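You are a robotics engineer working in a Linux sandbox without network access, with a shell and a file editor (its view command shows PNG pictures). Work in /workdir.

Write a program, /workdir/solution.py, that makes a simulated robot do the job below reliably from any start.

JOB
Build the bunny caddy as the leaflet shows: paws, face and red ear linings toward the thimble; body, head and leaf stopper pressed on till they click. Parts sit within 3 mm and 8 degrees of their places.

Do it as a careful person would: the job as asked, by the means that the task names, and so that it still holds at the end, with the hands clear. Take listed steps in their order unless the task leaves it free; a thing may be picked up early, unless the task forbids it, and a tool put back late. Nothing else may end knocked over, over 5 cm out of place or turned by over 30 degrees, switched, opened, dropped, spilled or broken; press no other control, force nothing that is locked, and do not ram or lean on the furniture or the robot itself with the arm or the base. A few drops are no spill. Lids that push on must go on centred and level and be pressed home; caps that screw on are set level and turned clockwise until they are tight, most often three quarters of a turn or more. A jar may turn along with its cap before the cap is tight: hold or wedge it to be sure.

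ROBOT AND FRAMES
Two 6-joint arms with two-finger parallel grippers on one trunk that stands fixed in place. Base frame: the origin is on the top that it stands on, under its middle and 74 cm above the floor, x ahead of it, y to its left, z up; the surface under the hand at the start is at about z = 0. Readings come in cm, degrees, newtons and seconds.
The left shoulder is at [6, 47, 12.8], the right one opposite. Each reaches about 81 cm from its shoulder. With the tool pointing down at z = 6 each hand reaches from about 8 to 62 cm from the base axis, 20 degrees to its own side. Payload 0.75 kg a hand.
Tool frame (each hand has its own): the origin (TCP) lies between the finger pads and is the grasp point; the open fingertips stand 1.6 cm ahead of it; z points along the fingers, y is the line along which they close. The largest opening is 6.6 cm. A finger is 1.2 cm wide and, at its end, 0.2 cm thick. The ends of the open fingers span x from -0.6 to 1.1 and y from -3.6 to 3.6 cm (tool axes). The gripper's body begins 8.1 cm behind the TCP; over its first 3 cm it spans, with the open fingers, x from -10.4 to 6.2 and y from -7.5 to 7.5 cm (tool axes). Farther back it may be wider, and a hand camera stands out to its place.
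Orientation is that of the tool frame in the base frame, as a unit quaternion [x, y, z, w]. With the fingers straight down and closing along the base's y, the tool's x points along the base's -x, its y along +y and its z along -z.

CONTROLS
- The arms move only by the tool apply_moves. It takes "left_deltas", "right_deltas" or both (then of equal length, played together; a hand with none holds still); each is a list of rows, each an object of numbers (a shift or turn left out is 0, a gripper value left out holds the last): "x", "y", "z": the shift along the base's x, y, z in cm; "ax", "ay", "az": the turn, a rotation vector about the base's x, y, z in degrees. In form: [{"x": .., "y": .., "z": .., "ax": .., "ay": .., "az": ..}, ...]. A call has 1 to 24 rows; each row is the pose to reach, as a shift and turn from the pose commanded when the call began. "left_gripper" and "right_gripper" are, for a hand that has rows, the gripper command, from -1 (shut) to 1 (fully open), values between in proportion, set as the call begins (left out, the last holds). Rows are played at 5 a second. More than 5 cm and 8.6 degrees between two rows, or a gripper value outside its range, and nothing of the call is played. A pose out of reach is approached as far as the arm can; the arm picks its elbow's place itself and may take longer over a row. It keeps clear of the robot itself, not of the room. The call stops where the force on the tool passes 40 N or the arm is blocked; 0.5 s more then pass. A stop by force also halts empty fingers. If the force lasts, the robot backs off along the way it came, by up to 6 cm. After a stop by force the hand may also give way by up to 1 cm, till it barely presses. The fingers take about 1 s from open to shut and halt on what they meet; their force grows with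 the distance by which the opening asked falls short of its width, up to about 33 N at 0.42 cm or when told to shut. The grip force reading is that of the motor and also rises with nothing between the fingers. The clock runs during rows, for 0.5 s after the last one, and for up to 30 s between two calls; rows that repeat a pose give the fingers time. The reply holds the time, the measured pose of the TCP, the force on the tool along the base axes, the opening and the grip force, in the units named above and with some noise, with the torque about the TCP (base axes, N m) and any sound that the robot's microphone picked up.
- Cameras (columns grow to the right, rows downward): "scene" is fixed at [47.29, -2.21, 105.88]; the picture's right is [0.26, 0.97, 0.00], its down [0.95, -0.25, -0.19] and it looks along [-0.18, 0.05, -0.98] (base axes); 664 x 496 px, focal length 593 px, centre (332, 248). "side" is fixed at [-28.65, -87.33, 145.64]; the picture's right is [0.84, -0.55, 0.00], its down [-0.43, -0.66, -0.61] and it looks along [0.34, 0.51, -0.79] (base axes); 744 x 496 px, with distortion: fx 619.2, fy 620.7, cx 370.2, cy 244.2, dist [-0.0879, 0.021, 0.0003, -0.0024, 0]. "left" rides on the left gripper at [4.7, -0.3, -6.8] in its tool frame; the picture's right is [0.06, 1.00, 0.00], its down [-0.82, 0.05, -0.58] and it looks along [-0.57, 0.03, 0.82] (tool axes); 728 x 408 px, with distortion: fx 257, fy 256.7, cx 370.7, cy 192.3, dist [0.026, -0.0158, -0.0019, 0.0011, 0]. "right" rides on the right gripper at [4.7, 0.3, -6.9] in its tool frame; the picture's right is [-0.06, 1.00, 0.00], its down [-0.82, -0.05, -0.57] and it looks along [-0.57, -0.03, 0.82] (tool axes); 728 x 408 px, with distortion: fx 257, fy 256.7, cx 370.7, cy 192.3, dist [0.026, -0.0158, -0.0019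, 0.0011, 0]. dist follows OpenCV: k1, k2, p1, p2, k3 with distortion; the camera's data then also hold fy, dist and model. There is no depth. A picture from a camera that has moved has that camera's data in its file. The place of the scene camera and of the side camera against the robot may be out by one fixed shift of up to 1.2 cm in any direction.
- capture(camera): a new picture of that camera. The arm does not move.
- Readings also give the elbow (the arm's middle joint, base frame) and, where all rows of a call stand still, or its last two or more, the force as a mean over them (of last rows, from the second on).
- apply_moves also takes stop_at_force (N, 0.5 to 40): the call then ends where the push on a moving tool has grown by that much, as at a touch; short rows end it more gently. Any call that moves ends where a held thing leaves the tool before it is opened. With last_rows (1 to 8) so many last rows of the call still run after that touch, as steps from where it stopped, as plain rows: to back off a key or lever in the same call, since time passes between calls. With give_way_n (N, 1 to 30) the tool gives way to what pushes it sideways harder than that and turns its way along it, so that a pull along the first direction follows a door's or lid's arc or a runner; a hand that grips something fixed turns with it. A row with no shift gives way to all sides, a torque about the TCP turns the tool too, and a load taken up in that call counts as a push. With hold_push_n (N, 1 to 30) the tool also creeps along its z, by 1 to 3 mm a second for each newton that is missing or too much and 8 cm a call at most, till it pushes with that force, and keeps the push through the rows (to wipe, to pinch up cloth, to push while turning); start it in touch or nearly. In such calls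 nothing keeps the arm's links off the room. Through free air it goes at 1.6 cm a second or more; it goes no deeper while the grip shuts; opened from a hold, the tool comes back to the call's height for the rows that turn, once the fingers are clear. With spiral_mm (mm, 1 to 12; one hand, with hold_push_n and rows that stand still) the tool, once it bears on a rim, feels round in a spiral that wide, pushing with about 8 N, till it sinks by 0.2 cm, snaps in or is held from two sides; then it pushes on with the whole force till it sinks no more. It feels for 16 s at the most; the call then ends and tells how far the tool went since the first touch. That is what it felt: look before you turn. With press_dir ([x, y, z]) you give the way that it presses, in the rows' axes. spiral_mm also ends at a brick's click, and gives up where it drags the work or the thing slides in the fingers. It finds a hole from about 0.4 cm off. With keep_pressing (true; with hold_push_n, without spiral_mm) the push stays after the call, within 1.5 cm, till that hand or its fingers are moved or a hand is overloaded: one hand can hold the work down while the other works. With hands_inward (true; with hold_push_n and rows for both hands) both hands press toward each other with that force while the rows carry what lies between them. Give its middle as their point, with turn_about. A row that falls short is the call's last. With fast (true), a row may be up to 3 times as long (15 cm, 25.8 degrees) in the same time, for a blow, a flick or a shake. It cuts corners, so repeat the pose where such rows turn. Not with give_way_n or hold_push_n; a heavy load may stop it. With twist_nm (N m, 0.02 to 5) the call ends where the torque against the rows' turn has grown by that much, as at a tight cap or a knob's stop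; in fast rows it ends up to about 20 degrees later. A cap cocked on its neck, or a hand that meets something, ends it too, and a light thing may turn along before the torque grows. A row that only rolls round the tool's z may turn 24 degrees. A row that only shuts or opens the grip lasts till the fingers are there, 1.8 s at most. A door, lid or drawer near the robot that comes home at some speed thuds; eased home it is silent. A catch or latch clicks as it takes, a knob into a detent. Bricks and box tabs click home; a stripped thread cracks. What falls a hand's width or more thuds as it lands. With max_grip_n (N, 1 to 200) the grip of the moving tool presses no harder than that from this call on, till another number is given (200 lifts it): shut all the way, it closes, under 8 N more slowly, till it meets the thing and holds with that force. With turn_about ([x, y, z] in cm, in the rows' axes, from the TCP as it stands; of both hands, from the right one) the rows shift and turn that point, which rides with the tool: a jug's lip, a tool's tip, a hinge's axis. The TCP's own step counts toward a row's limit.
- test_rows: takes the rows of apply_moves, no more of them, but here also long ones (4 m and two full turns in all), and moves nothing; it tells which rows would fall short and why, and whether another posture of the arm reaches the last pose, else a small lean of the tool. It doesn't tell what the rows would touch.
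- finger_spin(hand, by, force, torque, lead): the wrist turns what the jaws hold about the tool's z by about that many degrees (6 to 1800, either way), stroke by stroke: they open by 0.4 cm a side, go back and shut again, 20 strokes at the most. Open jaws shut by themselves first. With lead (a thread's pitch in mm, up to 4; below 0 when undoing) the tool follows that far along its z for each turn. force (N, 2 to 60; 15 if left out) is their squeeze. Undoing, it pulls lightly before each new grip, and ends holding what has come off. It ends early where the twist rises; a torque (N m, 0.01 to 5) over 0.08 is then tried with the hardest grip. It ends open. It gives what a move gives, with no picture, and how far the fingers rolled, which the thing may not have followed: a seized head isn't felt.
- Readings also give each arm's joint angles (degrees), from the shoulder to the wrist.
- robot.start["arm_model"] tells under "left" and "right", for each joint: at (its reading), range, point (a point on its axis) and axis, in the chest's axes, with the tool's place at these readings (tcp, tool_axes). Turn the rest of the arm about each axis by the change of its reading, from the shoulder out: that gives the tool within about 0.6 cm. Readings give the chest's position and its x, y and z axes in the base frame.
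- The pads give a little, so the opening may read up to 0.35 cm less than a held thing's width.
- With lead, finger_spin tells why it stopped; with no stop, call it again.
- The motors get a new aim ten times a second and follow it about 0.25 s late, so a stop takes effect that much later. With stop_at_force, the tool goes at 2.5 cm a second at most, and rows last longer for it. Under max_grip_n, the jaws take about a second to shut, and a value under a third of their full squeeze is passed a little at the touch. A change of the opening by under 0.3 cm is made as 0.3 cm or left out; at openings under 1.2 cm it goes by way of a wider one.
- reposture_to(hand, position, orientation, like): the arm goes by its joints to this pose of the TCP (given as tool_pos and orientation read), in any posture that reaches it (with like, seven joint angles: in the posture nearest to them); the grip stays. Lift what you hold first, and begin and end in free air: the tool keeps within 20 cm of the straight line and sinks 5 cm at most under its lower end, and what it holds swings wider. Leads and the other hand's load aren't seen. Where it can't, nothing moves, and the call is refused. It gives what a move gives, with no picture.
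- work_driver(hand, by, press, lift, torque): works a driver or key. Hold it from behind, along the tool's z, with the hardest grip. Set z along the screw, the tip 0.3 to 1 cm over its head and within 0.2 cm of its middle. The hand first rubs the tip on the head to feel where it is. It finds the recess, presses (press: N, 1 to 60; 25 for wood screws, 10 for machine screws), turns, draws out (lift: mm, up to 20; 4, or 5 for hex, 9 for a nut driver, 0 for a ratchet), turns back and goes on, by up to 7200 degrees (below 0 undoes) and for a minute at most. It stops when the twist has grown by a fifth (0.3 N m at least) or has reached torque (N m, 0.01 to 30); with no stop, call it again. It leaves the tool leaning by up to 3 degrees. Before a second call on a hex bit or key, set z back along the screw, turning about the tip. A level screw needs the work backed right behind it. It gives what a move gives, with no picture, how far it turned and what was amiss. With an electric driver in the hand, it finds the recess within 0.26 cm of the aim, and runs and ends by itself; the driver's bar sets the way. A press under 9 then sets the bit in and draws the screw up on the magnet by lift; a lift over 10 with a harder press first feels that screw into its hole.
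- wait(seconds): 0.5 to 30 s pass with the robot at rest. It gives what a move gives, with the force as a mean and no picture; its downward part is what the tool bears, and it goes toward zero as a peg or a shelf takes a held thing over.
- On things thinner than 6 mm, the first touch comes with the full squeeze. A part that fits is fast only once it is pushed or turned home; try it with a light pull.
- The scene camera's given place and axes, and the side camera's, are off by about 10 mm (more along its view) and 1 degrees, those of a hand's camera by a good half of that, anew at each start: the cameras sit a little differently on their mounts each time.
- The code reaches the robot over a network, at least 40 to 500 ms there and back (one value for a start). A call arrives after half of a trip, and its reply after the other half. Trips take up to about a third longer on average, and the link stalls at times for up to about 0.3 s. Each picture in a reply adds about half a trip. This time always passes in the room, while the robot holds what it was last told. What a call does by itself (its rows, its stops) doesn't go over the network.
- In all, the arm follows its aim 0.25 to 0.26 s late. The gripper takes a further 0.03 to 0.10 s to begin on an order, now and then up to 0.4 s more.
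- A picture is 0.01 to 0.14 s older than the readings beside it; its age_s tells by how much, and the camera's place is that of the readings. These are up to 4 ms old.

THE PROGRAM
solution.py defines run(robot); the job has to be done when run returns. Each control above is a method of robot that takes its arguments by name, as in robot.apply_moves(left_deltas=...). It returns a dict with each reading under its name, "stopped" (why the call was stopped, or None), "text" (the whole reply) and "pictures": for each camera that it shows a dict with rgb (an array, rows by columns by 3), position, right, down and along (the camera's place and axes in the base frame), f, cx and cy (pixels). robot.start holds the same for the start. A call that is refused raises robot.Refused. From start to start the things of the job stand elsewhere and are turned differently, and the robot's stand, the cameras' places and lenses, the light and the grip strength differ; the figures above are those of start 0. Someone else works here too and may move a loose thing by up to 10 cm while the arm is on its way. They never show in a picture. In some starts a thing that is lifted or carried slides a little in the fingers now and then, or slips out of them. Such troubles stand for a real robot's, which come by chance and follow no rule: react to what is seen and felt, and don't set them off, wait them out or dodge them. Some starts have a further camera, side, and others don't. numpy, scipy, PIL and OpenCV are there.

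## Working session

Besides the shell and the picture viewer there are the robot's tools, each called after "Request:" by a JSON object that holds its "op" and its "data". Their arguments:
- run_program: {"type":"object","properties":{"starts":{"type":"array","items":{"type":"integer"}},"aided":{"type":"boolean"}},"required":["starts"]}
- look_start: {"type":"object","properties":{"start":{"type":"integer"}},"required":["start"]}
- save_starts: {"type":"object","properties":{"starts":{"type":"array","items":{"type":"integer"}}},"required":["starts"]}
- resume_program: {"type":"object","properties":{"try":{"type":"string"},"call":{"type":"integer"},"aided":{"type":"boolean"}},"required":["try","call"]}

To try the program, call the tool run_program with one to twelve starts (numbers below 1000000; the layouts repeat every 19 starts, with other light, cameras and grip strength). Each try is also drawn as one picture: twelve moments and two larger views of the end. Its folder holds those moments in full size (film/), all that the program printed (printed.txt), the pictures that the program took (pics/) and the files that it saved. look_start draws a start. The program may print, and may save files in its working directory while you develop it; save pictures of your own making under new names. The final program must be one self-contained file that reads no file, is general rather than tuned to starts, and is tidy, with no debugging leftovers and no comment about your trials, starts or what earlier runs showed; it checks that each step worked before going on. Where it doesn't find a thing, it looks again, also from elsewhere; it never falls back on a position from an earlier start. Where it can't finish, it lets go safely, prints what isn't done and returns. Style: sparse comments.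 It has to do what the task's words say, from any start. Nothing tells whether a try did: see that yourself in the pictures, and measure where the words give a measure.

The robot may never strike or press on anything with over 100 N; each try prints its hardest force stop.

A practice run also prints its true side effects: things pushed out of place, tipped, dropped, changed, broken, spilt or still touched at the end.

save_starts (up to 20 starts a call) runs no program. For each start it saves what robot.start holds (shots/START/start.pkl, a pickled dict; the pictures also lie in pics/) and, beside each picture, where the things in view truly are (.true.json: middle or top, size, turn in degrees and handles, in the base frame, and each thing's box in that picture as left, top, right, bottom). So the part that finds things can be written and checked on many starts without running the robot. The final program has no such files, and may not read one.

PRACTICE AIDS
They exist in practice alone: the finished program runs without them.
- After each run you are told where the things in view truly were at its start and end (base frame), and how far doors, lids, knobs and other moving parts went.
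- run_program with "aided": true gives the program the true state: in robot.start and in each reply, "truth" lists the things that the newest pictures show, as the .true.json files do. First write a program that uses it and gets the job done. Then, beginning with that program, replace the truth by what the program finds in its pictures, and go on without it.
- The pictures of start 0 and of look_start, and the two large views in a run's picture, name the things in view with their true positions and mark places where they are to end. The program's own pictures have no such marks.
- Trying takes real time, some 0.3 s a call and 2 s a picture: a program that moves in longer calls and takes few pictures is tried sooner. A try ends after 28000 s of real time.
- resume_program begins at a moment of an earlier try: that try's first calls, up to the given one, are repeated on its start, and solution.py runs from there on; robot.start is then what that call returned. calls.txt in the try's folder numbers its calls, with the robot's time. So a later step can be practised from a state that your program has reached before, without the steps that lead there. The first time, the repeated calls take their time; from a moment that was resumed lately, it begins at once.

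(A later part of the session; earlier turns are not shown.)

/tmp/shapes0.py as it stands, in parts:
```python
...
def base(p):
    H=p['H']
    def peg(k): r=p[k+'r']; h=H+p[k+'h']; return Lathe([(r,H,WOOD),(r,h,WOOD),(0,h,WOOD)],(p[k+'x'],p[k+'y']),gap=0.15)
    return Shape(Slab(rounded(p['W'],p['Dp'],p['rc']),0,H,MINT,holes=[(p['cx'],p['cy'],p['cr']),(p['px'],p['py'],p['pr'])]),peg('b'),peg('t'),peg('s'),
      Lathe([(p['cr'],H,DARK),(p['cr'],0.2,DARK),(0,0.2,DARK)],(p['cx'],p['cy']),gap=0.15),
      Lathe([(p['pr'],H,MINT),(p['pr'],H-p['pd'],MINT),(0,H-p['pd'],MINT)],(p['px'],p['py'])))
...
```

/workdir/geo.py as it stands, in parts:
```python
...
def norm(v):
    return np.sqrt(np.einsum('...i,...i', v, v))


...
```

View /workdir/runs/032_start100/film.png

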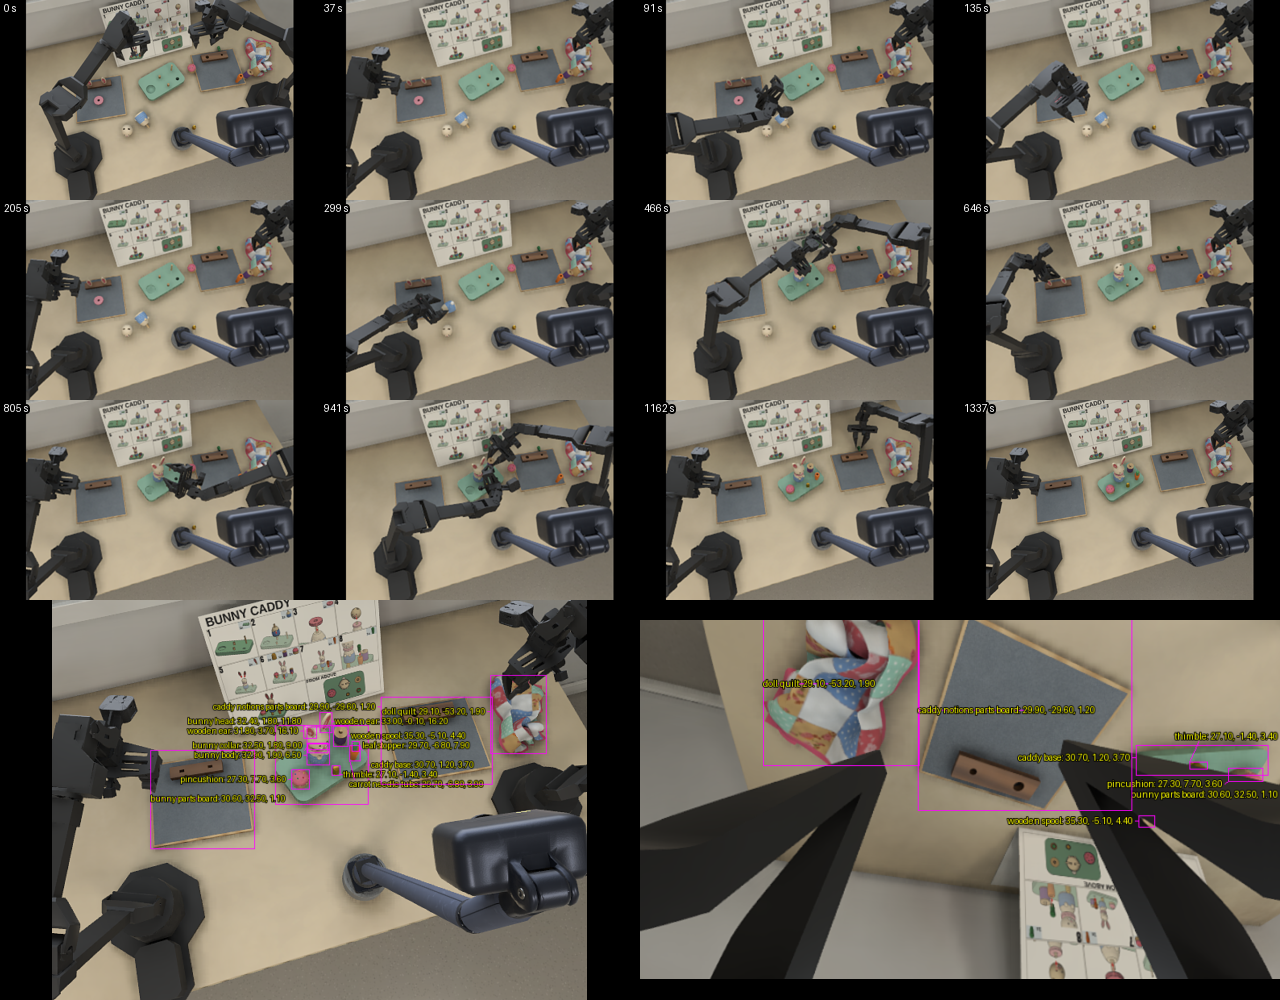

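Request:
{"op": "run_program", "data": {"starts": [102,103,104,105,106,107,108,109]}}

```text
start 102: the program ran to its end; ended at 1407 s after 868 calls; force stops 0; side effects: none; picture: runs/033_start102/film.png
truly, at the start (base frame, cm): caddy base middle [33.1, 0.3, 3.7], turned -81.0 degrees; bunny collar middle [30.0, 28.7, 1.3], turned -80.0 degrees; wooden ear middle [37.8, 33.2, 4.4], turned -80.0 degrees; wooden ear middle [39.0, 26.3, 4.4], turned -80.0 degrees; pincushion middle [36.0, -15.8, 2.8], turned -87.0 degrees; wooden spool middle [35.3, -40.3, 2.9], turned 139.0 degrees; thimble middle [28.3, -43.2, 0.9], turned 8.0 degrees; carrot needle tube middle [21.4, -1.7, 3.2], turned 174.0 degrees; bunny body middle [37.0, 41.1, 3.0], turned 28.0 degrees; bunny head middle [43.9, 21.0, 3.2], turned 134.0 degrees; leaf stopper middle [18.7, -29.8, 1.6], turned 165.0 degrees; caddy notions parts board middle [29.4, -29.4, 1.2], turned -77.0 degrees; bunny parts board middle [31.5, 28.5, 1.1], turned -80.0 degrees; leaflet middle [61.3, -0.1, 13.3], turned -92.0 degrees; doll quilt middle [34.1, -53.2, 1.9], its own corners [[31.7, -57.5, 0.1], [25.2, -52.1, 0.1], [47.3, -53.2, 0.1], [42.5, -64.7, 0.1]], 26% lying open
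truly, at the end (base frame, cm): caddy base middle [32.7, 0.8, 3.7], turned -81.0 degrees; bunny collar middle [34.5, 1.1, 9.0], turned -47.0 degrees; wooden ear middle [34.3, 3.0, 16.2], turned -81.0 degrees; wooden ear middle [34.8, -0.9, 16.1], turned -82.0 degrees; pincushion middle [30.5, 7.8, 3.6], turned -159.0 degrees; wooden spool middle [36.1, -6.1, 4.4], turned 87.0 degrees; thimble middle [28.8, -0.9, 3.4], turned 158.0 degrees; carrot needle tube middle [30.3, -6.8, 3.9], turned -41.0 degrees; bunny body middle [35.0, 1.2, 6.5], turned -83.0 degrees; bunny head middle [34.5, 1.1, 11.8], turned -82.0 degrees; leaf stopper middle [30.3, -6.8, 7.9], turned 178.0 degrees; bunny parts board middle [31.5, 28.5, 1.1], turned -79.0 degrees; caddy notions parts board middle [29.4, -29.3, 1.2], turned -78.0 degrees; doll quilt middle [34.1, -53.2, 1.9], its own corners [[31.7, -57.5, 0.1], [25.2, -52.1, 0.1], [47.3, -53.2, 0.1], [42.5, -64.7, 0.1]], 26% lying open
The caddy is built.

start 103: the program ran to its end; ended at 1694 s after 844 calls; force stops 0; side effects: none; picture: runs/033_start103/film.png
truly, at the start (base frame, cm): caddy base middle [26.7, 8.9, 3.7], turned -98.0 degrees; bunny collar middle [27.1, 36.0, 1.3], turned -90.0 degrees; wooden ear middle [35.6, 39.0, 4.4], turned -90.0 degrees; wooden ear middle [35.6, 32.0, 4.4], turned -90.0 degrees; pincushion middle [24.7, -36.4, 2.0], turned 25.0 degrees; wooden spool middle [42.0, -24.3, 2.1], turned 68.0 degrees; thimble middle [35.8, -31.2, 1.9], turned -34.0 degrees; carrot needle tube middle [18.2, -4.6, 1.1], turned -167.0 degrees; bunny body middle [23.0, 53.4, 2.0], turned 104.0 degrees; bunny head middle [41.5, 21.0, 2.4], turned -9.0 degrees; leaf stopper middle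 [14.9, -2.7, 0.8], turned -177.0 degrees; caddy notions parts board middle [26.7, -20.2, 1.2], turned -92.0 degrees; leaflet middle [56.9, 10.7, 13.3], turned -88.0 degrees; bunny parts board middle [28.6, 35.5, 1.1], turned -90.0 degrees; doll quilt middle [29.1, -48.2, 1.9], its own corners [[26.7, -52.5, 0.1], [20.2, -47.1, 0.1], [42.3, -48.2, 0.1], [37.5, -59.7, 0.1]], 26% lying open
truly, at the end (base frame, cm): caddy base middle [26.5, 8.8, 3.7], turned -99.0 degrees; bunny collar middle [28.2, 8.5, 9.0], turned -159.0 degrees; wooden ear middle [27.8, 6.7, 16.2], turned -99.0 degrees; wooden ear middle [28.5, 10.6, 16.2], turned -98.0 degrees; pincushion middle [26.4, 16.1, 3.6], turned 98.0 degrees; wooden spool middle [27.4, 1.1, 4.4], turned -12.0 degrees; thimble middle [22.1, 8.2, 3.4], turned 48.0 degrees; carrot needle tube middle [21.8, 2.3, 3.9], turned 85.0 degrees; bunny body middle [28.7, 8.4, 6.5], turned -100.0 degrees; bunny head middle [28.2, 8.5, 11.9], turned -99.0 degrees; leaf stopper middle [21.8, 2.3, 7.9], turned 108.0 degrees; bunny parts board middle [28.4, 35.6, 1.1], turned -90.0 degrees; doll quilt middle [29.1, -48.2, 1.9], its own corners [[26.7, -52.5, 0.1], [20.2, -47.1, 0.1], [42.3, -48.2, 0.1], [37.5, -59.7, 0.1]], 26% lying open; caddy notions parts board middle [26.7, -20.3, 1.2], turned -92.0 degrees
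The caddy is built.

start 104: the program ran to its end; ended at 1479 s after 863 calls; force stops 0; side effects: none; picture: runs/033_start104/film.png
truly, at the start (base frame, cm): caddy base middle [27.7, 4.7, 3.7], turned -89.0 degrees; bunny collar middle [26.2, 32.4, 1.3], turned -88.0 degrees; wooden ear middle [34.6, 35.7, 4.4], turned -88.0 degrees; wooden ear middle [34.8, 28.8, 4.4], turned -88.0 degrees; pincushion middle [29.5, -18.7, 2.8], turned 45.0 degrees; wooden spool middle [42.8, -26.4, 1.6], turned -99.0 degrees; thimble middle [13.7, 2.8, 1.1], turned 50.0 degrees; carrot needle tube middle [2.7, -14.2, 3.2], turned 38.0 degrees; bunny body middle [10.6, 32.0, 2.0], turned 167.0 degrees; bunny head middle [49.1, 33.2, 2.4], turned -86.0 degrees; leaf stopper middle [19.8, -41.8, 0.8], turned -86.0 degrees; bunny parts board middle [27.7, 32.0, 1.1], turned -88.0 degrees; caddy notions parts board middle [28.6, -24.4, 1.2], turned -90.0 degrees; leaflet middle [55.3, 4.9, 13.3], turned -84.0 degrees
truly, at the end (base frame, cm): caddy base middle [27.6, 5.2, 3.7], turned -89.0 degrees; bunny collar middle [29.4, 5.3, 9.0], turned -31.0 degrees; wooden ear middle [29.5, 7.3, 16.1], turned -90.0 degrees; wooden ear middle [29.4, 3.3, 16.1], turned -91.0 degrees; pincushion middle [26.4, 12.4, 3.6], turned -74.0 degrees; wooden spool middle [30.0, -2.1, 4.4], turned 107.0 degrees; thimble middle [23.4, 4.1, 3.4], turned 155.0 degrees; carrot needle tube middle [24.2, -2.0, 3.9], turned 16.0 degrees; bunny body middle [29.9, 5.2, 6.5], turned -92.0 degrees; bunny head middle [29.4, 5.3, 11.8], turned -91.0 degrees; leaf stopper middle [24.2, -2.0, 7.9], turned -144.0 degrees; bunny parts board middle [27.6, 32.0, 1.1], turned -88.0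 degrees; doll quilt middle [29.1, -53.2, 1.9], its own corners [[26.7, -57.5, 0.1], [20.2, -52.1, 0.1], [42.3, -53.2, 0.1], [37.5, -64.7, 0.1]], 26% lying open; caddy notions parts board middle [28.6, -24.4, 1.2], turned -90.0 degrees
The caddy is built.

start 105: the program ran to its end; ended at 1648 s after 887 calls; force stops 0; side effects: none; picture: runs/033_start105/film.png
truly, at the start (base frame, cm): caddy base middle [25.8, -0.4, 3.7], turned -101.0 degrees; bunny collar middle [26.6, 26.3, 1.3], turned -88.0 degrees; wooden ear middle [35.1, 29.5, 4.4], turned -88.0 degrees; wooden ear middle [35.2, 22.5, 4.4], turned -88.0 degrees; pincushion middle [25.4, -19.6, 2.8], turned -4.0 degrees; wooden spool middle [34.6, -44.9, 2.5], turned -21.0 degrees; thimble middle [10.9, -29.0, 1.1], turned -25.0 degrees; carrot needle tube middle [38.0, 2.1, 3.2], turned -51.0 degrees; bunny body middle [31.9, 36.0, 2.7], turned 166.0 degrees; bunny head middle [47.2, 27.3, 2.4], turned -88.0 degrees; leaf stopper middle [41.9, -34.9, 0.8], turned 174.0 degrees; bunny parts board middle [28.2, 25.8, 1.1], turned -88.0 degrees; leaflet middle [55.5, -0.2, 13.3], turned -91.0 degrees; caddy notions parts board middle [28.8, -31.3, 1.2], turned -89.0 degrees
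truly, at the end (base frame, cm): caddy base middle [25.8, -0.2, 3.7], turned -101.0 degrees; bunny collar middle [27.6, -0.6, 9.0], turned 132.0 degrees; wooden ear middle [27.1, -2.4, 16.1], turned -102.0 degrees; wooden ear middle [27.8, 1.5, 16.1], turned -102.0 degrees; pincushion middle [25.9, 7.2, 3.6], turned -121.0 degrees; wooden spool middle [26.7, -7.8, 4.4], turned -161.0 degrees; thimble middle [21.4, -0.7, 3.4], turned 110.0 degrees; carrot needle tube middle [21.0, -6.6, 3.9], turned 10.0 degrees; bunny body middle [28.1, -0.6, 6.5], turned -102.0 degrees; bunny head middle [27.6, -0.5, 11.8], turned -102.0 degrees; leaf stopper middle [21.0, -6.6, 7.9], turned -96.0 degrees; caddy notions parts board middle [28.8, -31.3, 1.2], turned -89.0 degrees; bunny parts board middle [28.1, 25.8, 1.1], turned -88.0 degrees; doll quilt middle [29.1, -58.2, 1.9], its own corners [[26.7, -62.5, 0.1], [20.2, -57.1, 0.1], [42.3, -58.2, 0.1], [37.5, -69.7, 0.1]], 26% lying open
The caddy is built.

start 106: the program ran to its end; ended at 1346 s after 814 calls; force stops 0; side effects: none; picture: runs/033_start106/film.png
truly, at the start (base frame, cm): caddy base middle [30.3, 4.7, 3.7], turned -107.0 degrees; bunny collar middle [29.8, 34.8, 1.3], turned -88.0 degrees; wooden ear middle [38.2, 38.0, 4.4], turned -88.0 degrees; wooden ear middle [38.4, 31.0, 4.4], turned -88.0 degrees; pincushion middle [12.4, -19.4, 2.0], turned 165.0 degrees; wooden spool middle [42.3, -33.2, 2.1], turned 168.0 degrees; thimble middle [26.2, -37.7, 1.1], turned -160.0 degrees; carrot needle tube middle [45.2, -19.9, 3.2], turned 69.0 degrees; bunny body middle [46.7, 37.3, 2.0], turned 9.0 degrees; bunny head middle [14.9, 14.2, 2.4], turned 147.0 degrees; leaf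 stopper middle [35.0, -11.1, 1.6], turned 101.0 degrees; caddy notions parts board middle [28.6, -21.5, 1.2], turned -90.0 degrees; bunny parts board middle [31.3, 34.3, 1.1], turned -88.0 degrees; leaflet middle [57.3, 8.1, 13.3], turned -92.0 degrees; doll quilt middle [29.1, -48.2, 1.9], its own corners [[26.7, -52.5, 0.1], [20.2, -47.1, 0.1], [42.2, -48.3, 0.1], [37.4, -59.7, 0.1]], 26% lying open
truly, at the end (base frame, cm): caddy base middle [30.5, 4.7, 3.7], turned -107.0 degrees; bunny collar middle [32.1, 4.2, 9.0], turned -4.0 degrees; wooden ear middle [32.5, 6.2, 16.2], turned -106.0 degrees; wooden ear middle [31.6, 2.4, 16.2], turned -105.0 degrees; pincushion middle [31.4, 11.9, 3.6], turned 146.0 degrees; wooden spool middle [30.4, -3.0, 4.4], turned -176.0 degrees; thimble middle [26.1, 4.9, 3.4], turned 122.0 degrees; carrot needle tube middle [24.9, -1.1, 3.9], turned 112.0 degrees; bunny body middle [32.7, 4.0, 6.5], turned -106.0 degrees; bunny head middle [32.2, 4.2, 11.9], turned -105.0 degrees; leaf stopper middle [24.9, -1.1, 7.9], turned -131.0 degrees; doll quilt middle [29.1, -48.2, 1.9], its own corners [[26.7, -52.5, 0.1], [20.2, -47.1, 0.1], [42.2, -48.3, 0.1], [37.4, -59.7, 0.1]], 26% lying open; bunny parts board middle [31.1, 34.4, 1.1], turned -89.0 degrees; caddy notions parts board middle [28.6, -21.5, 1.2], turned -90.0 degrees
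The caddy is built.

start 107: the program ran to its end; ended at 1433 s after 800 calls; force stops 0; side effects: none; picture: runs/033_start107/film.png
truly, at the start (base frame, cm): caddy base middle [32.6, -8.0, 3.7], turned -90.0 degrees; bunny collar middle [30.7, 18.2, 1.3], turned -98.0 degrees; wooden ear middle [39.6, 20.0, 4.4], turned -98.0 degrees; wooden ear middle [38.5, 13.0, 4.4], turned -98.0 degrees; pincushion middle [19.3, -15.0, 2.0], turned 21.0 degrees; wooden spool middle [32.1, -22.9, 2.1], turned -96.0 degrees; thimble middle [42.1, -23.1, 1.1], turned 45.0 degrees; carrot needle tube middle [41.0, -49.8, 4.0], turned 147.0 degrees; bunny body middle [19.6, 3.8, 2.1], turned -137.0 degrees; bunny head middle [37.7, 35.0, 2.4], turned -161.0 degrees; leaf stopper middle [49.2, -8.4, 0.8], turned 6.0 degrees; bunny parts board middle [32.1, 17.5, 1.1], turned -98.0 degrees; caddy notions parts board middle [34.6, -39.8, 1.2], turned -90.0 degrees; leaflet middle [61.6, -11.9, 13.3], turned -89.0 degrees
truly, at the end (base frame, cm): caddy base middle [32.3, -8.6, 3.7], turned -92.0 degrees; bunny collar middle [34.0, -8.7, 9.0], turned -104.0 degrees; wooden ear middle [34.3, -6.7, 16.2], turned -95.0 degrees; wooden ear middle [33.9, -10.6, 16.2], turned -96.0 degrees; pincushion middle [31.2, -1.4, 3.6], turned 137.0 degrees; wooden spool middle [34.2, -16.1, 4.4], turned -132.0 degrees; thimble middle [28.1, -9.6, 3.4], turned -146.0 degrees; carrot needle tube middle [28.5, -15.7, 3.9], turned -39.0 degrees; bunny body middle [34.5, -8.7, 6.5], turned -94.0 degrees; bunny head middle [34.1, -8.7, 11.9], turned -96.0 degrees; leaf stopper middle [28.5, -15.7, 7.9], turned 178.0 degrees; caddy notions parts board middle [34.6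, -39.8, 1.2], turned -90.0 degrees; bunny parts board middle [32.2, 17.6, 1.1], turned -98.0 degrees; doll quilt middle [34.1, -63.2, 1.9], its own corners [[31.7, -67.5, 0.1], [25.2, -62.1, 0.1], [47.2, -63.3, 0.1], [42.4, -74.7, 0.1]], 26% lying open
The caddy is built.

start 108: the program ran to its end; ended at 1505 s after 746 calls; force stops 0; side effects: none; picture: runs/033_start108/film.png
truly, at the start (base frame, cm): caddy base middle [36.1, 8.8, 3.7], turned -98.0 degrees; bunny collar middle [31.1, 39.0, 1.3], turned -108.0 degrees; wooden ear middle [40.1, 39.2, 4.4], turned -108.0 degrees; wooden ear middle [37.9, 32.5, 4.4], turned -108.0 degrees; pincushion middle [35.2, -11.9, 2.8], turned 100.0 degrees; wooden spool middle [35.5, -38.3, 2.1], turned 172.0 degrees; thimble middle [18.7, -14.6, 1.1], turned 12.0 degrees; carrot needle tube middle [25.8, -24.3, 4.0], turned -148.0 degrees; bunny body middle [21.3, 37.2, 2.8], turned 55.0 degrees; bunny head middle [22.0, 9.9, 2.4], turned 107.0 degrees; leaf stopper middle [49.2, -25.8, 0.8], turned -100.0 degrees; caddy notions parts board middle [35.7, -18.7, 1.2], turned -89.0 degrees; leaflet middle [61.0, 7.9, 13.3], turned -95.0 degrees; bunny parts board middle [32.3, 38.0, 1.1], turned -108.0 degrees; doll quilt middle [34.1, -48.2, 1.9], its own corners [[31.7, -52.5, 0.1], [25.2, -47.1, 0.1], [47.3, -48.2, 0.1], [42.5, -59.7, 0.1]], 26% lying open
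truly, at the end (base frame, cm): caddy base middle [35.9, 8.4, 3.7], turned -100.0 degrees; bunny collar middle [37.6, 8.2, 9.0], turned 4.0 degrees; wooden ear middle [38.1, 10.1, 16.1], turned -99.0 degrees; wooden ear middle [37.3, 6.2, 16.1], turned -100.0 degrees; pincushion middle [36.0, 15.6, 3.6], turned 170.0 degrees; wooden spool middle [36.8, 0.7, 4.4], turned -52.0 degrees; thimble middle [31.6, 8.0, 3.4], turned -85.0 degrees; carrot needle tube middle [31.1, 2.0, 3.9], turned -114.0 degrees; bunny body middle [38.2, 8.0, 6.5], turned -101.0 degrees; bunny head middle [37.7, 8.1, 11.8], turned -100.0 degrees; leaf stopper middle [31.1, 2.0, 7.9], turned -104.0 degrees; bunny parts board middle [32.2, 38.1, 1.1], turned -108.0 degrees; doll quilt middle [34.1, -48.2, 1.9], its own corners [[31.7, -52.5, 0.1], [25.2, -47.1, 0.1], [47.3, -48.2, 0.1], [42.5, -59.7, 0.1]], 26% lying open; caddy notions parts board middle [35.7, -18.7, 1.2], turned -89.0 degrees
The caddy is built.

start 109: the program ran to its end; ended at 1385 s after 876 calls; force stops 0; side effects: none; picture: runs/033_start109/film.png
truly, at the start (base frame, cm): caddy base middle [27.6, -3.0, 3.7], turned -90.0 degrees; bunny collar middle [27.0, 26.5, 1.3], turned -92.0 degrees; wooden ear middle [35.6, 29.1, 4.4], turned -92.0 degrees; wooden ear middle [35.3, 22.1, 4.4], turned -92.0 degrees; pincushion middle [40.1, -9.6, 2.0], turned -40.0 degrees; wooden spool middle [42.5, -26.9, 2.1], turned -133.0 degrees; thimble middle [22.1, -43.8, 1.9], turned -117.0 degrees; carrot needle tube middle [19.7, -36.7, 4.0], turned -130.0 degrees; bunny body middle [12.5, 3.4, 2.0], turned -99.0 degrees; bunny head middle [46.1, 29.7, 2.4], turned 33.0 degrees; leaf stopper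 middle [13.9, -34.7, 0.8], turned -12.0 degrees; caddy notions parts board middle [28.3, -33.2, 1.2], turned -91.0 degrees; leaflet middle [56.9, -5.5, 13.3], turned -89.0 degrees; bunny parts board middle [28.5, 25.9, 1.1], turned -92.0 degrees; doll quilt middle [29.1, -58.2, 1.9], its own corners [[26.7, -62.5, 0.1], [20.2, -57.1, 0.1], [42.2, -58.3, 0.1], [37.4, -69.7, 0.1]], 26% lying open
truly, at the end (base frame, cm): caddy base middle [27.9, -3.1, 3.7], turned -90.0 degrees; bunny collar middle [29.7, -3.2, 9.0], turned 120.0 degrees; wooden ear middle [29.6, -1.1, 16.1], turned -89.0 degrees; wooden ear middle [29.6, -5.0, 16.2], turned -89.0 degrees; pincushion middle [26.7, 4.1, 3.6], turned -106.0 degrees; wooden spool middle [30.1, -10.5, 4.4], turned -135.0 degrees; thimble middle [23.7, -4.2, 3.4], turned 5.0 degrees; carrot needle tube middle [24.3, -10.3, 3.9], turned 20.0 degrees; bunny body middle [30.2, -3.1, 6.5], turned -91.0 degrees; bunny head middle [29.6, -3.1, 11.8], turned -89.0 degrees; leaf stopper middle [24.3, -10.3, 7.9], turned 144.0 degrees; caddy notions parts board middle [28.3, -33.1, 1.2], turned -91.0 degrees; bunny parts board middle [28.9, 25.8, 1.1], turned -92.0 degrees; doll quilt middle [29.1, -58.2, 1.9], its own corners [[26.7, -62.5, 0.1], [20.2, -57.1, 0.1], [42.2, -58.3, 0.1], [37.4, -69.7, 0.1]], 26% lying open
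The caddy is built.
```

```bash
cd /workdir && md5sum solution.py && ls runs/033_start102 && head -c 1200 runs/033_start102/calls.txt && echo && for d in runs/032_start* runs/033_start*; do echo "$d: $(cat $d/printed.txt | tr '\n' ' ') left-tool:$(grep -ci 'left the tool\|slip' $d/calls.txt) thud:$(grep -ci 'thud' $d/calls.txt) click:$(grep -ci 'click' $d/calls.txt)"; done
```

```text
09416a1dc082ad4296188cb4da83e1c3  solution.py
calls.txt
film
film.png
pics
printed.txt
solution.py
1 2.8 s apply_moves
2 5.3 s apply_moves
3 8.2 s apply_moves
4 8.3 s capture
5 11.0 s apply_moves
6 11.1 s capture
7 16.2 s apply_moves
8 19.7 s apply_moves
9 19.8 s capture
10 23.7 s apply_moves
11 23.9 s capture
12 28.4 s apply_moves
13 28.5 s capture
14 32.7 s apply_moves
15 36.6 s apply_moves
16 36.8 s capture
17 41.7 s apply_moves
18 43.7 s apply_moves
19 43.9 s capture
20 48.8 s apply_moves
21 48.9 s capture
22 53.8 s apply_moves
23 55.5 s apply_moves
24 55.6 s capture
25 60.5 s apply_moves
26 61.6 s apply_moves
27 61.7 s capture
28 66.6 s apply_moves
29 69.2 s apply_moves
30 69.4 s capture
31 72.7 s apply_moves
32 72.9 s capture
33 76.0 s apply_moves
34 79.5 s apply_moves
35 79.6 s capture
36 83.8 s apply_moves
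37 83.9 s capture
38 87.5 s apply_moves
39 89.9 s apply_moves
40 90.0 s capture
41 93.5 s apply_moves
42 93.6 s capture
43 97.5 s apply_moves
44 97.6 s capture
45 102.5 s apply_moves
46 103.3 s apply_moves
47 103.5 s capture
48 108.3 s apply_moves
49 108.5 s capture
50 113.5 s apply_moves
51 115.7 s apply_moves
52 115.8 s capture
53 119.7 s apply_moves
54 119.8 s capture
55 123.6 s apply_moves
56 128.3 s apply_moves
57 128.5 s capture
58 131.7 s apply_moves
59 131.9 s 
runs/032_start100: The caddy is built.  left-tool:0 thud:0 click:0
runs/032_start101: The caddy is built.  left-tool:0 thud:0 click:0
runs/033_start102: The caddy is built.  left-tool:0 thud:0 click:0
runs/033_start103: The caddy is built.  left-tool:0 thud:0 click:0
runs/033_start104: The caddy is built.  left-tool:0 thud:0 click:0
runs/033_start105: The caddy is built.  left-tool:0 thud:0 click:0
runs/033_start106: The caddy is built.  left-tool:0 thud:0 click:0
runs/033_start107: The caddy is built.  left-tool:0 thud:0 click:0
runs/033_start108: The caddy is built.  left-tool:0 thud:0 click:0
runs/033_start109: The caddy is built.  left-tool:0 thud:0 click:0
```

```bash
cd /workdir && cat > chk.py <<'E'
import numpy as np
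# base(x,y,yaw), collar, ear1, ear2, cushion, spool, thimble, carrot, body, head, stopper ; each (x,y,z,yaw)
R={
100:[(30.7,1.2,3.7,-71),(32.5,1.8,9.0,0),(31.8,3.7,16.1,-70),(33.0,-0.1,16.2,-70),(27.3,7.7,3.6,0),(35.3,-5.1,4.4,0),(27.1,-1.4,3.4,0),(29.7,-6.8,3.9,0),(32.9,1.9,6.5,-69),(32.4,1.8,11.8,-70),(29.7,-6.8,7.9,0)],
101:[(33.1,2.5,3.7,-89),(34.9,2.6,9.0,0),(34.8,4.5,16.1,-86),(35.0,0.6,16.1,-87),(31.7,9.7,3.6,0),(35.4,-4.9,4.4,0),(29.0,1.2,3.4,0),(29.7,-4.7,3.9,0),(35.4,2.6,6.5,-87),(34.9,2.6,11.8,-87),(29.7,-4.7,7.9,0)],
102:[(32.7,0.8,3.7,-81),(34.5,1.1,9.0,0),(34.3,3.0,16.2,-81),(34.8,-0.9,16.1,-82),(30.5,7.8,3.6,0),(36.1,-6.1,4.4,0),(28.8,-0.9,3.4,0),(30.3,-6.8,3.9,0),(35.0,1.2,6.5,-83),(34.5,1.1,11.8,-82),(30.3,-6.8,7.9,0)],
103:[(26.5,8.8,3.7,-99),(28.2,8.5,9.0,0),(28.5,10.6,16.2,-98),(27.8,6.7,16.2,-99),(26.4,16.1,3.6,0),(27.4,1.1,4.4,0),(22.1,8.2,3.4,0),(21.8,2.3,3.9,0),(28.7,8.4,6.5,-100),(28.2,8.5,11.9,-99),(21.8,2.3,7.9,0)],
104:[(27.6,5.2,3.7,-89),(29.4,5.3,9.0,0),(29.5,7.3,16.1,-90),(29.4,3.3,16.1,-91),(26.4,12.4,3.6,0),(30.0,-2.1,4.4,0),(23.4,4.1,3.4,0),(24.2,-2.0,3.9,0),(29.9,5.2,6.5,-92),(29.4,5.3,11.8,-91),(24.2,-2.0,7.9,0)],
105:[(25.8,-0.2,3.7,-101),(27.6,-0.6,9.0,0),(27.8,1.5,16.1,-102),(27.1,-2.4,16.1,-102),(25.9,7.2,3.6,0),(26.7,-7.8,4.4,0),(21.4,-0.7,3.4,0),(21.0,-6.6,3.9,0),(28.1,-0.6,6.5,-102),(27.6,-0.5,11.8,-102),(21.0,-6.6,7.9,0)],
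106:[(30.5,4.7,3.7,-107),(32.1,4.2,9.0,0),(32.5,6.2,16.2,-106),(31.6,2.4,16.2,-105),(31.4,11.9,3.6,0),(30.4,-3.0,4.4,0),(26.1,4.9,3.4,0),(24.9,-1.1,3.9,0),(32.7,4.0,6.5,-106),(32.2,4.2,11.9,-105),(24.9,-1.1,7.9,0)],
107:[(32.3,-8.6,3.7,-92),(34.0,-8.7,9.0,0),(34.3,-6.7,16.2,-95),(33.9,-10.6,16.2,-96),(31.2,-1.4,3.6,0),(34.2,-16.1,4.4,0),(28.1,-9.6,3.4,0),(28.5,-15.7,3.9,0),(34.5,-8.7,6.5,-94),(34.1,-8.7,11.9,-96),(28.5,-15.7,7.9,0)],
108:[(35.9,8.4,3.7,-100),(37.6,8.2,9.0,0),(38.1,10.1,16.1,-99),(37.3,6.2,16.1,-100),(36.0,15.6,3.6,0),(36.8,0.7,4.4,0),(31.6,8.0,3.4,0),(31.1,2.0,3.9,0),(38.2,8.0,6.5,-101),(37.7,8.1,11.8,-100),(31.1,2.0,7.9,0)],
109:[(27.9,-3.1,3.7,-90),(29.7,-3.2,9.0,0),(29.6,-1.1,16.1,-89),(29.6,-5.0,16.2,-89),(26.7,4.1,3.6,0),(30.1,-10.5,4.4,0),(23.7,-4.2,3.4,0),(24.3,-10.3,3.9,0),(30.2,-3.1,6.5,-91),(29.6,-3.1,11.8,-89),(24.3,-10.3,7.9,0)],
}
names='collar ear1 ear2 cushion spool thimble carrot body head stopper'.split()
L=[];Y=[]
for s,r in R.items():
    r=np.array(r);a=np.radians(r[0,3]);M=np.array([[np.cos(a),np.sin(a)],[-np.sin(a),np.cos(a)]])
    L.append(np.c_[(r[1:,:2]-r[0,:2])@M.T,r[1:,2]]);Y.append(r[[2,3,8,9],3]-r[0,3])
L=np.array(L);m=np.median(L,0)
for i,n in enumerate(names): print(n,m[i].round(2),'max dev cm',np.linalg.norm(L[:,i]-m[i],axis=1).max().round(2))
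print('max yaw off (ear,ear,body,head)',np.abs(Y).max(0))
E
python chk.py
```

```text
collar [0.01 1.8  9.  ] max dev cm 0.15
ear1 [-2.01  1.79 16.1 ] max dev cm 0.34
ear2 [ 1.93  1.74 16.15] max dev cm 0.15
cushion [-7.21 -1.22  3.6 ] max dev cm 0.15
spool [7.41 2.21 4.4 ] max dev cm 0.17
thimble [ 1.14 -4.21  3.4 ] max dev cm 0.19
carrot [ 7.17 -3.55  3.9 ] max dev cm 0.11
body [0.01 2.3  6.5 ] max dev cm 0.1
head [-0.02  1.8  11.8 ] max dev cm 0.13
stopper [ 7.17 -3.55  7.9 ] max dev cm 0.11
max yaw off (ear,ear,body,head) [3. 4. 3. 4.]
```

```bash
cd /workdir && cat >> chk.py <<'E'
for s,r in R.items():
    r=np.array(r);a=np.radians(r[9,3]);M=np.array([[np.cos(a),np.sin(a)],[-np.sin(a),np.cos(a)]])
    print(s,'ears in head frame',((r[2:4,:2]-r[9,:2])@M.T).round(2).tolist(),(r[2:4,2]-r[9,2]).round(1), 'ear1 in base',L[list(R).index(s),1].round(2))
E
python chk.py | tail -10; ls runs/033_start106/film runs/033_start106/pics | tail -30; grep -n -i "ear" parts.py | head -30
```

```text
100 ears in head frame [[-1.99, 0.09], [1.99, -0.09]] [4.3 4.4] ear1 in base [-2.01  1.85 16.1 ]
101 ears in head frame [[-1.9, -0.0], [2.0, -0.0]] [4.3 4.3] ear1 in base [-1.97  1.73 16.1 ]
102 ears in head frame [[-1.91, 0.07], [2.02, 0.02]] [4.4 4.3] ear1 in base [-1.92  1.92 16.2 ]
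103 ears in head frame [[-2.12, -0.03], [1.84, -0.11]] [4.3 4.3] ear1 in base [-2.09  1.69 16.2 ]
104 ears in head frame [[-2.0, 0.07], [2.0, 0.03]] [4.3 4.3] ear1 in base [-2.07  1.94 16.1 ]
105 ears in head frame [[-2.0, -0.22], [1.96, -0.09]] [4.3 4.3] ear1 in base [-2.05  1.64 16.1 ]
106 ears in head frame [[-2.01, -0.23], [1.89, -0.11]] [4.3 4.3] ear1 in base [-2.02  1.47 16.2 ]
107 ears in head frame [[-2.01, -0.01], [1.91, -0.0]] [4.3 4.3] ear1 in base [-1.97  1.93 16.2 ]
108 ears in head frame [[-2.04, 0.05], [1.94, -0.06]] [4.3 4.3] ear1 in base [-2.06  1.87 16.1 ]
109 ears in head frame [[-2.0, 0.03], [1.9, -0.03]] [4.3 4.4] ear1 in base [-2.   1.7 16.1]
785_right.json
785_right.png
790_right.json
790_right.png
795_right.json
795_right.png
808_right.json
808_right.png
814_left.json
814_left.png
817_left.json
817_left.png
818_right.json
818_right.png
833_left.json
833_left.png
834_right.json
834_right.png
849_left.json
849_left.png
850_right.json
850_right.png
856_left.json
856_left.png
859_left.json
859_left.png
863_right.json
863_right.png
866_right.json
866_right.png
43:EAR = Shape(Slab(mirrored([(0.5, 1.4), (0.86, 2.8), (1.02, 4.2), (0.96, 5.5), (0.58, 6.6), (0.2, 7.1)]),
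112:        limits = (0.45, 0.3, 12, 9) if self.shape is EAR else (0.35, 0.3, 7, 8)
130:    ears = [Part(name, EAR, RED, 4.2, lying, [(4.6, 0.6), (5.6, 0.6), (3.9, 2.04)],
132:            for name, side in (('right ear', 1), ('left ear', -1))]
143:    return [body, collar, head, *ears, thimble, spool, cushion, carrot, stopper]
```

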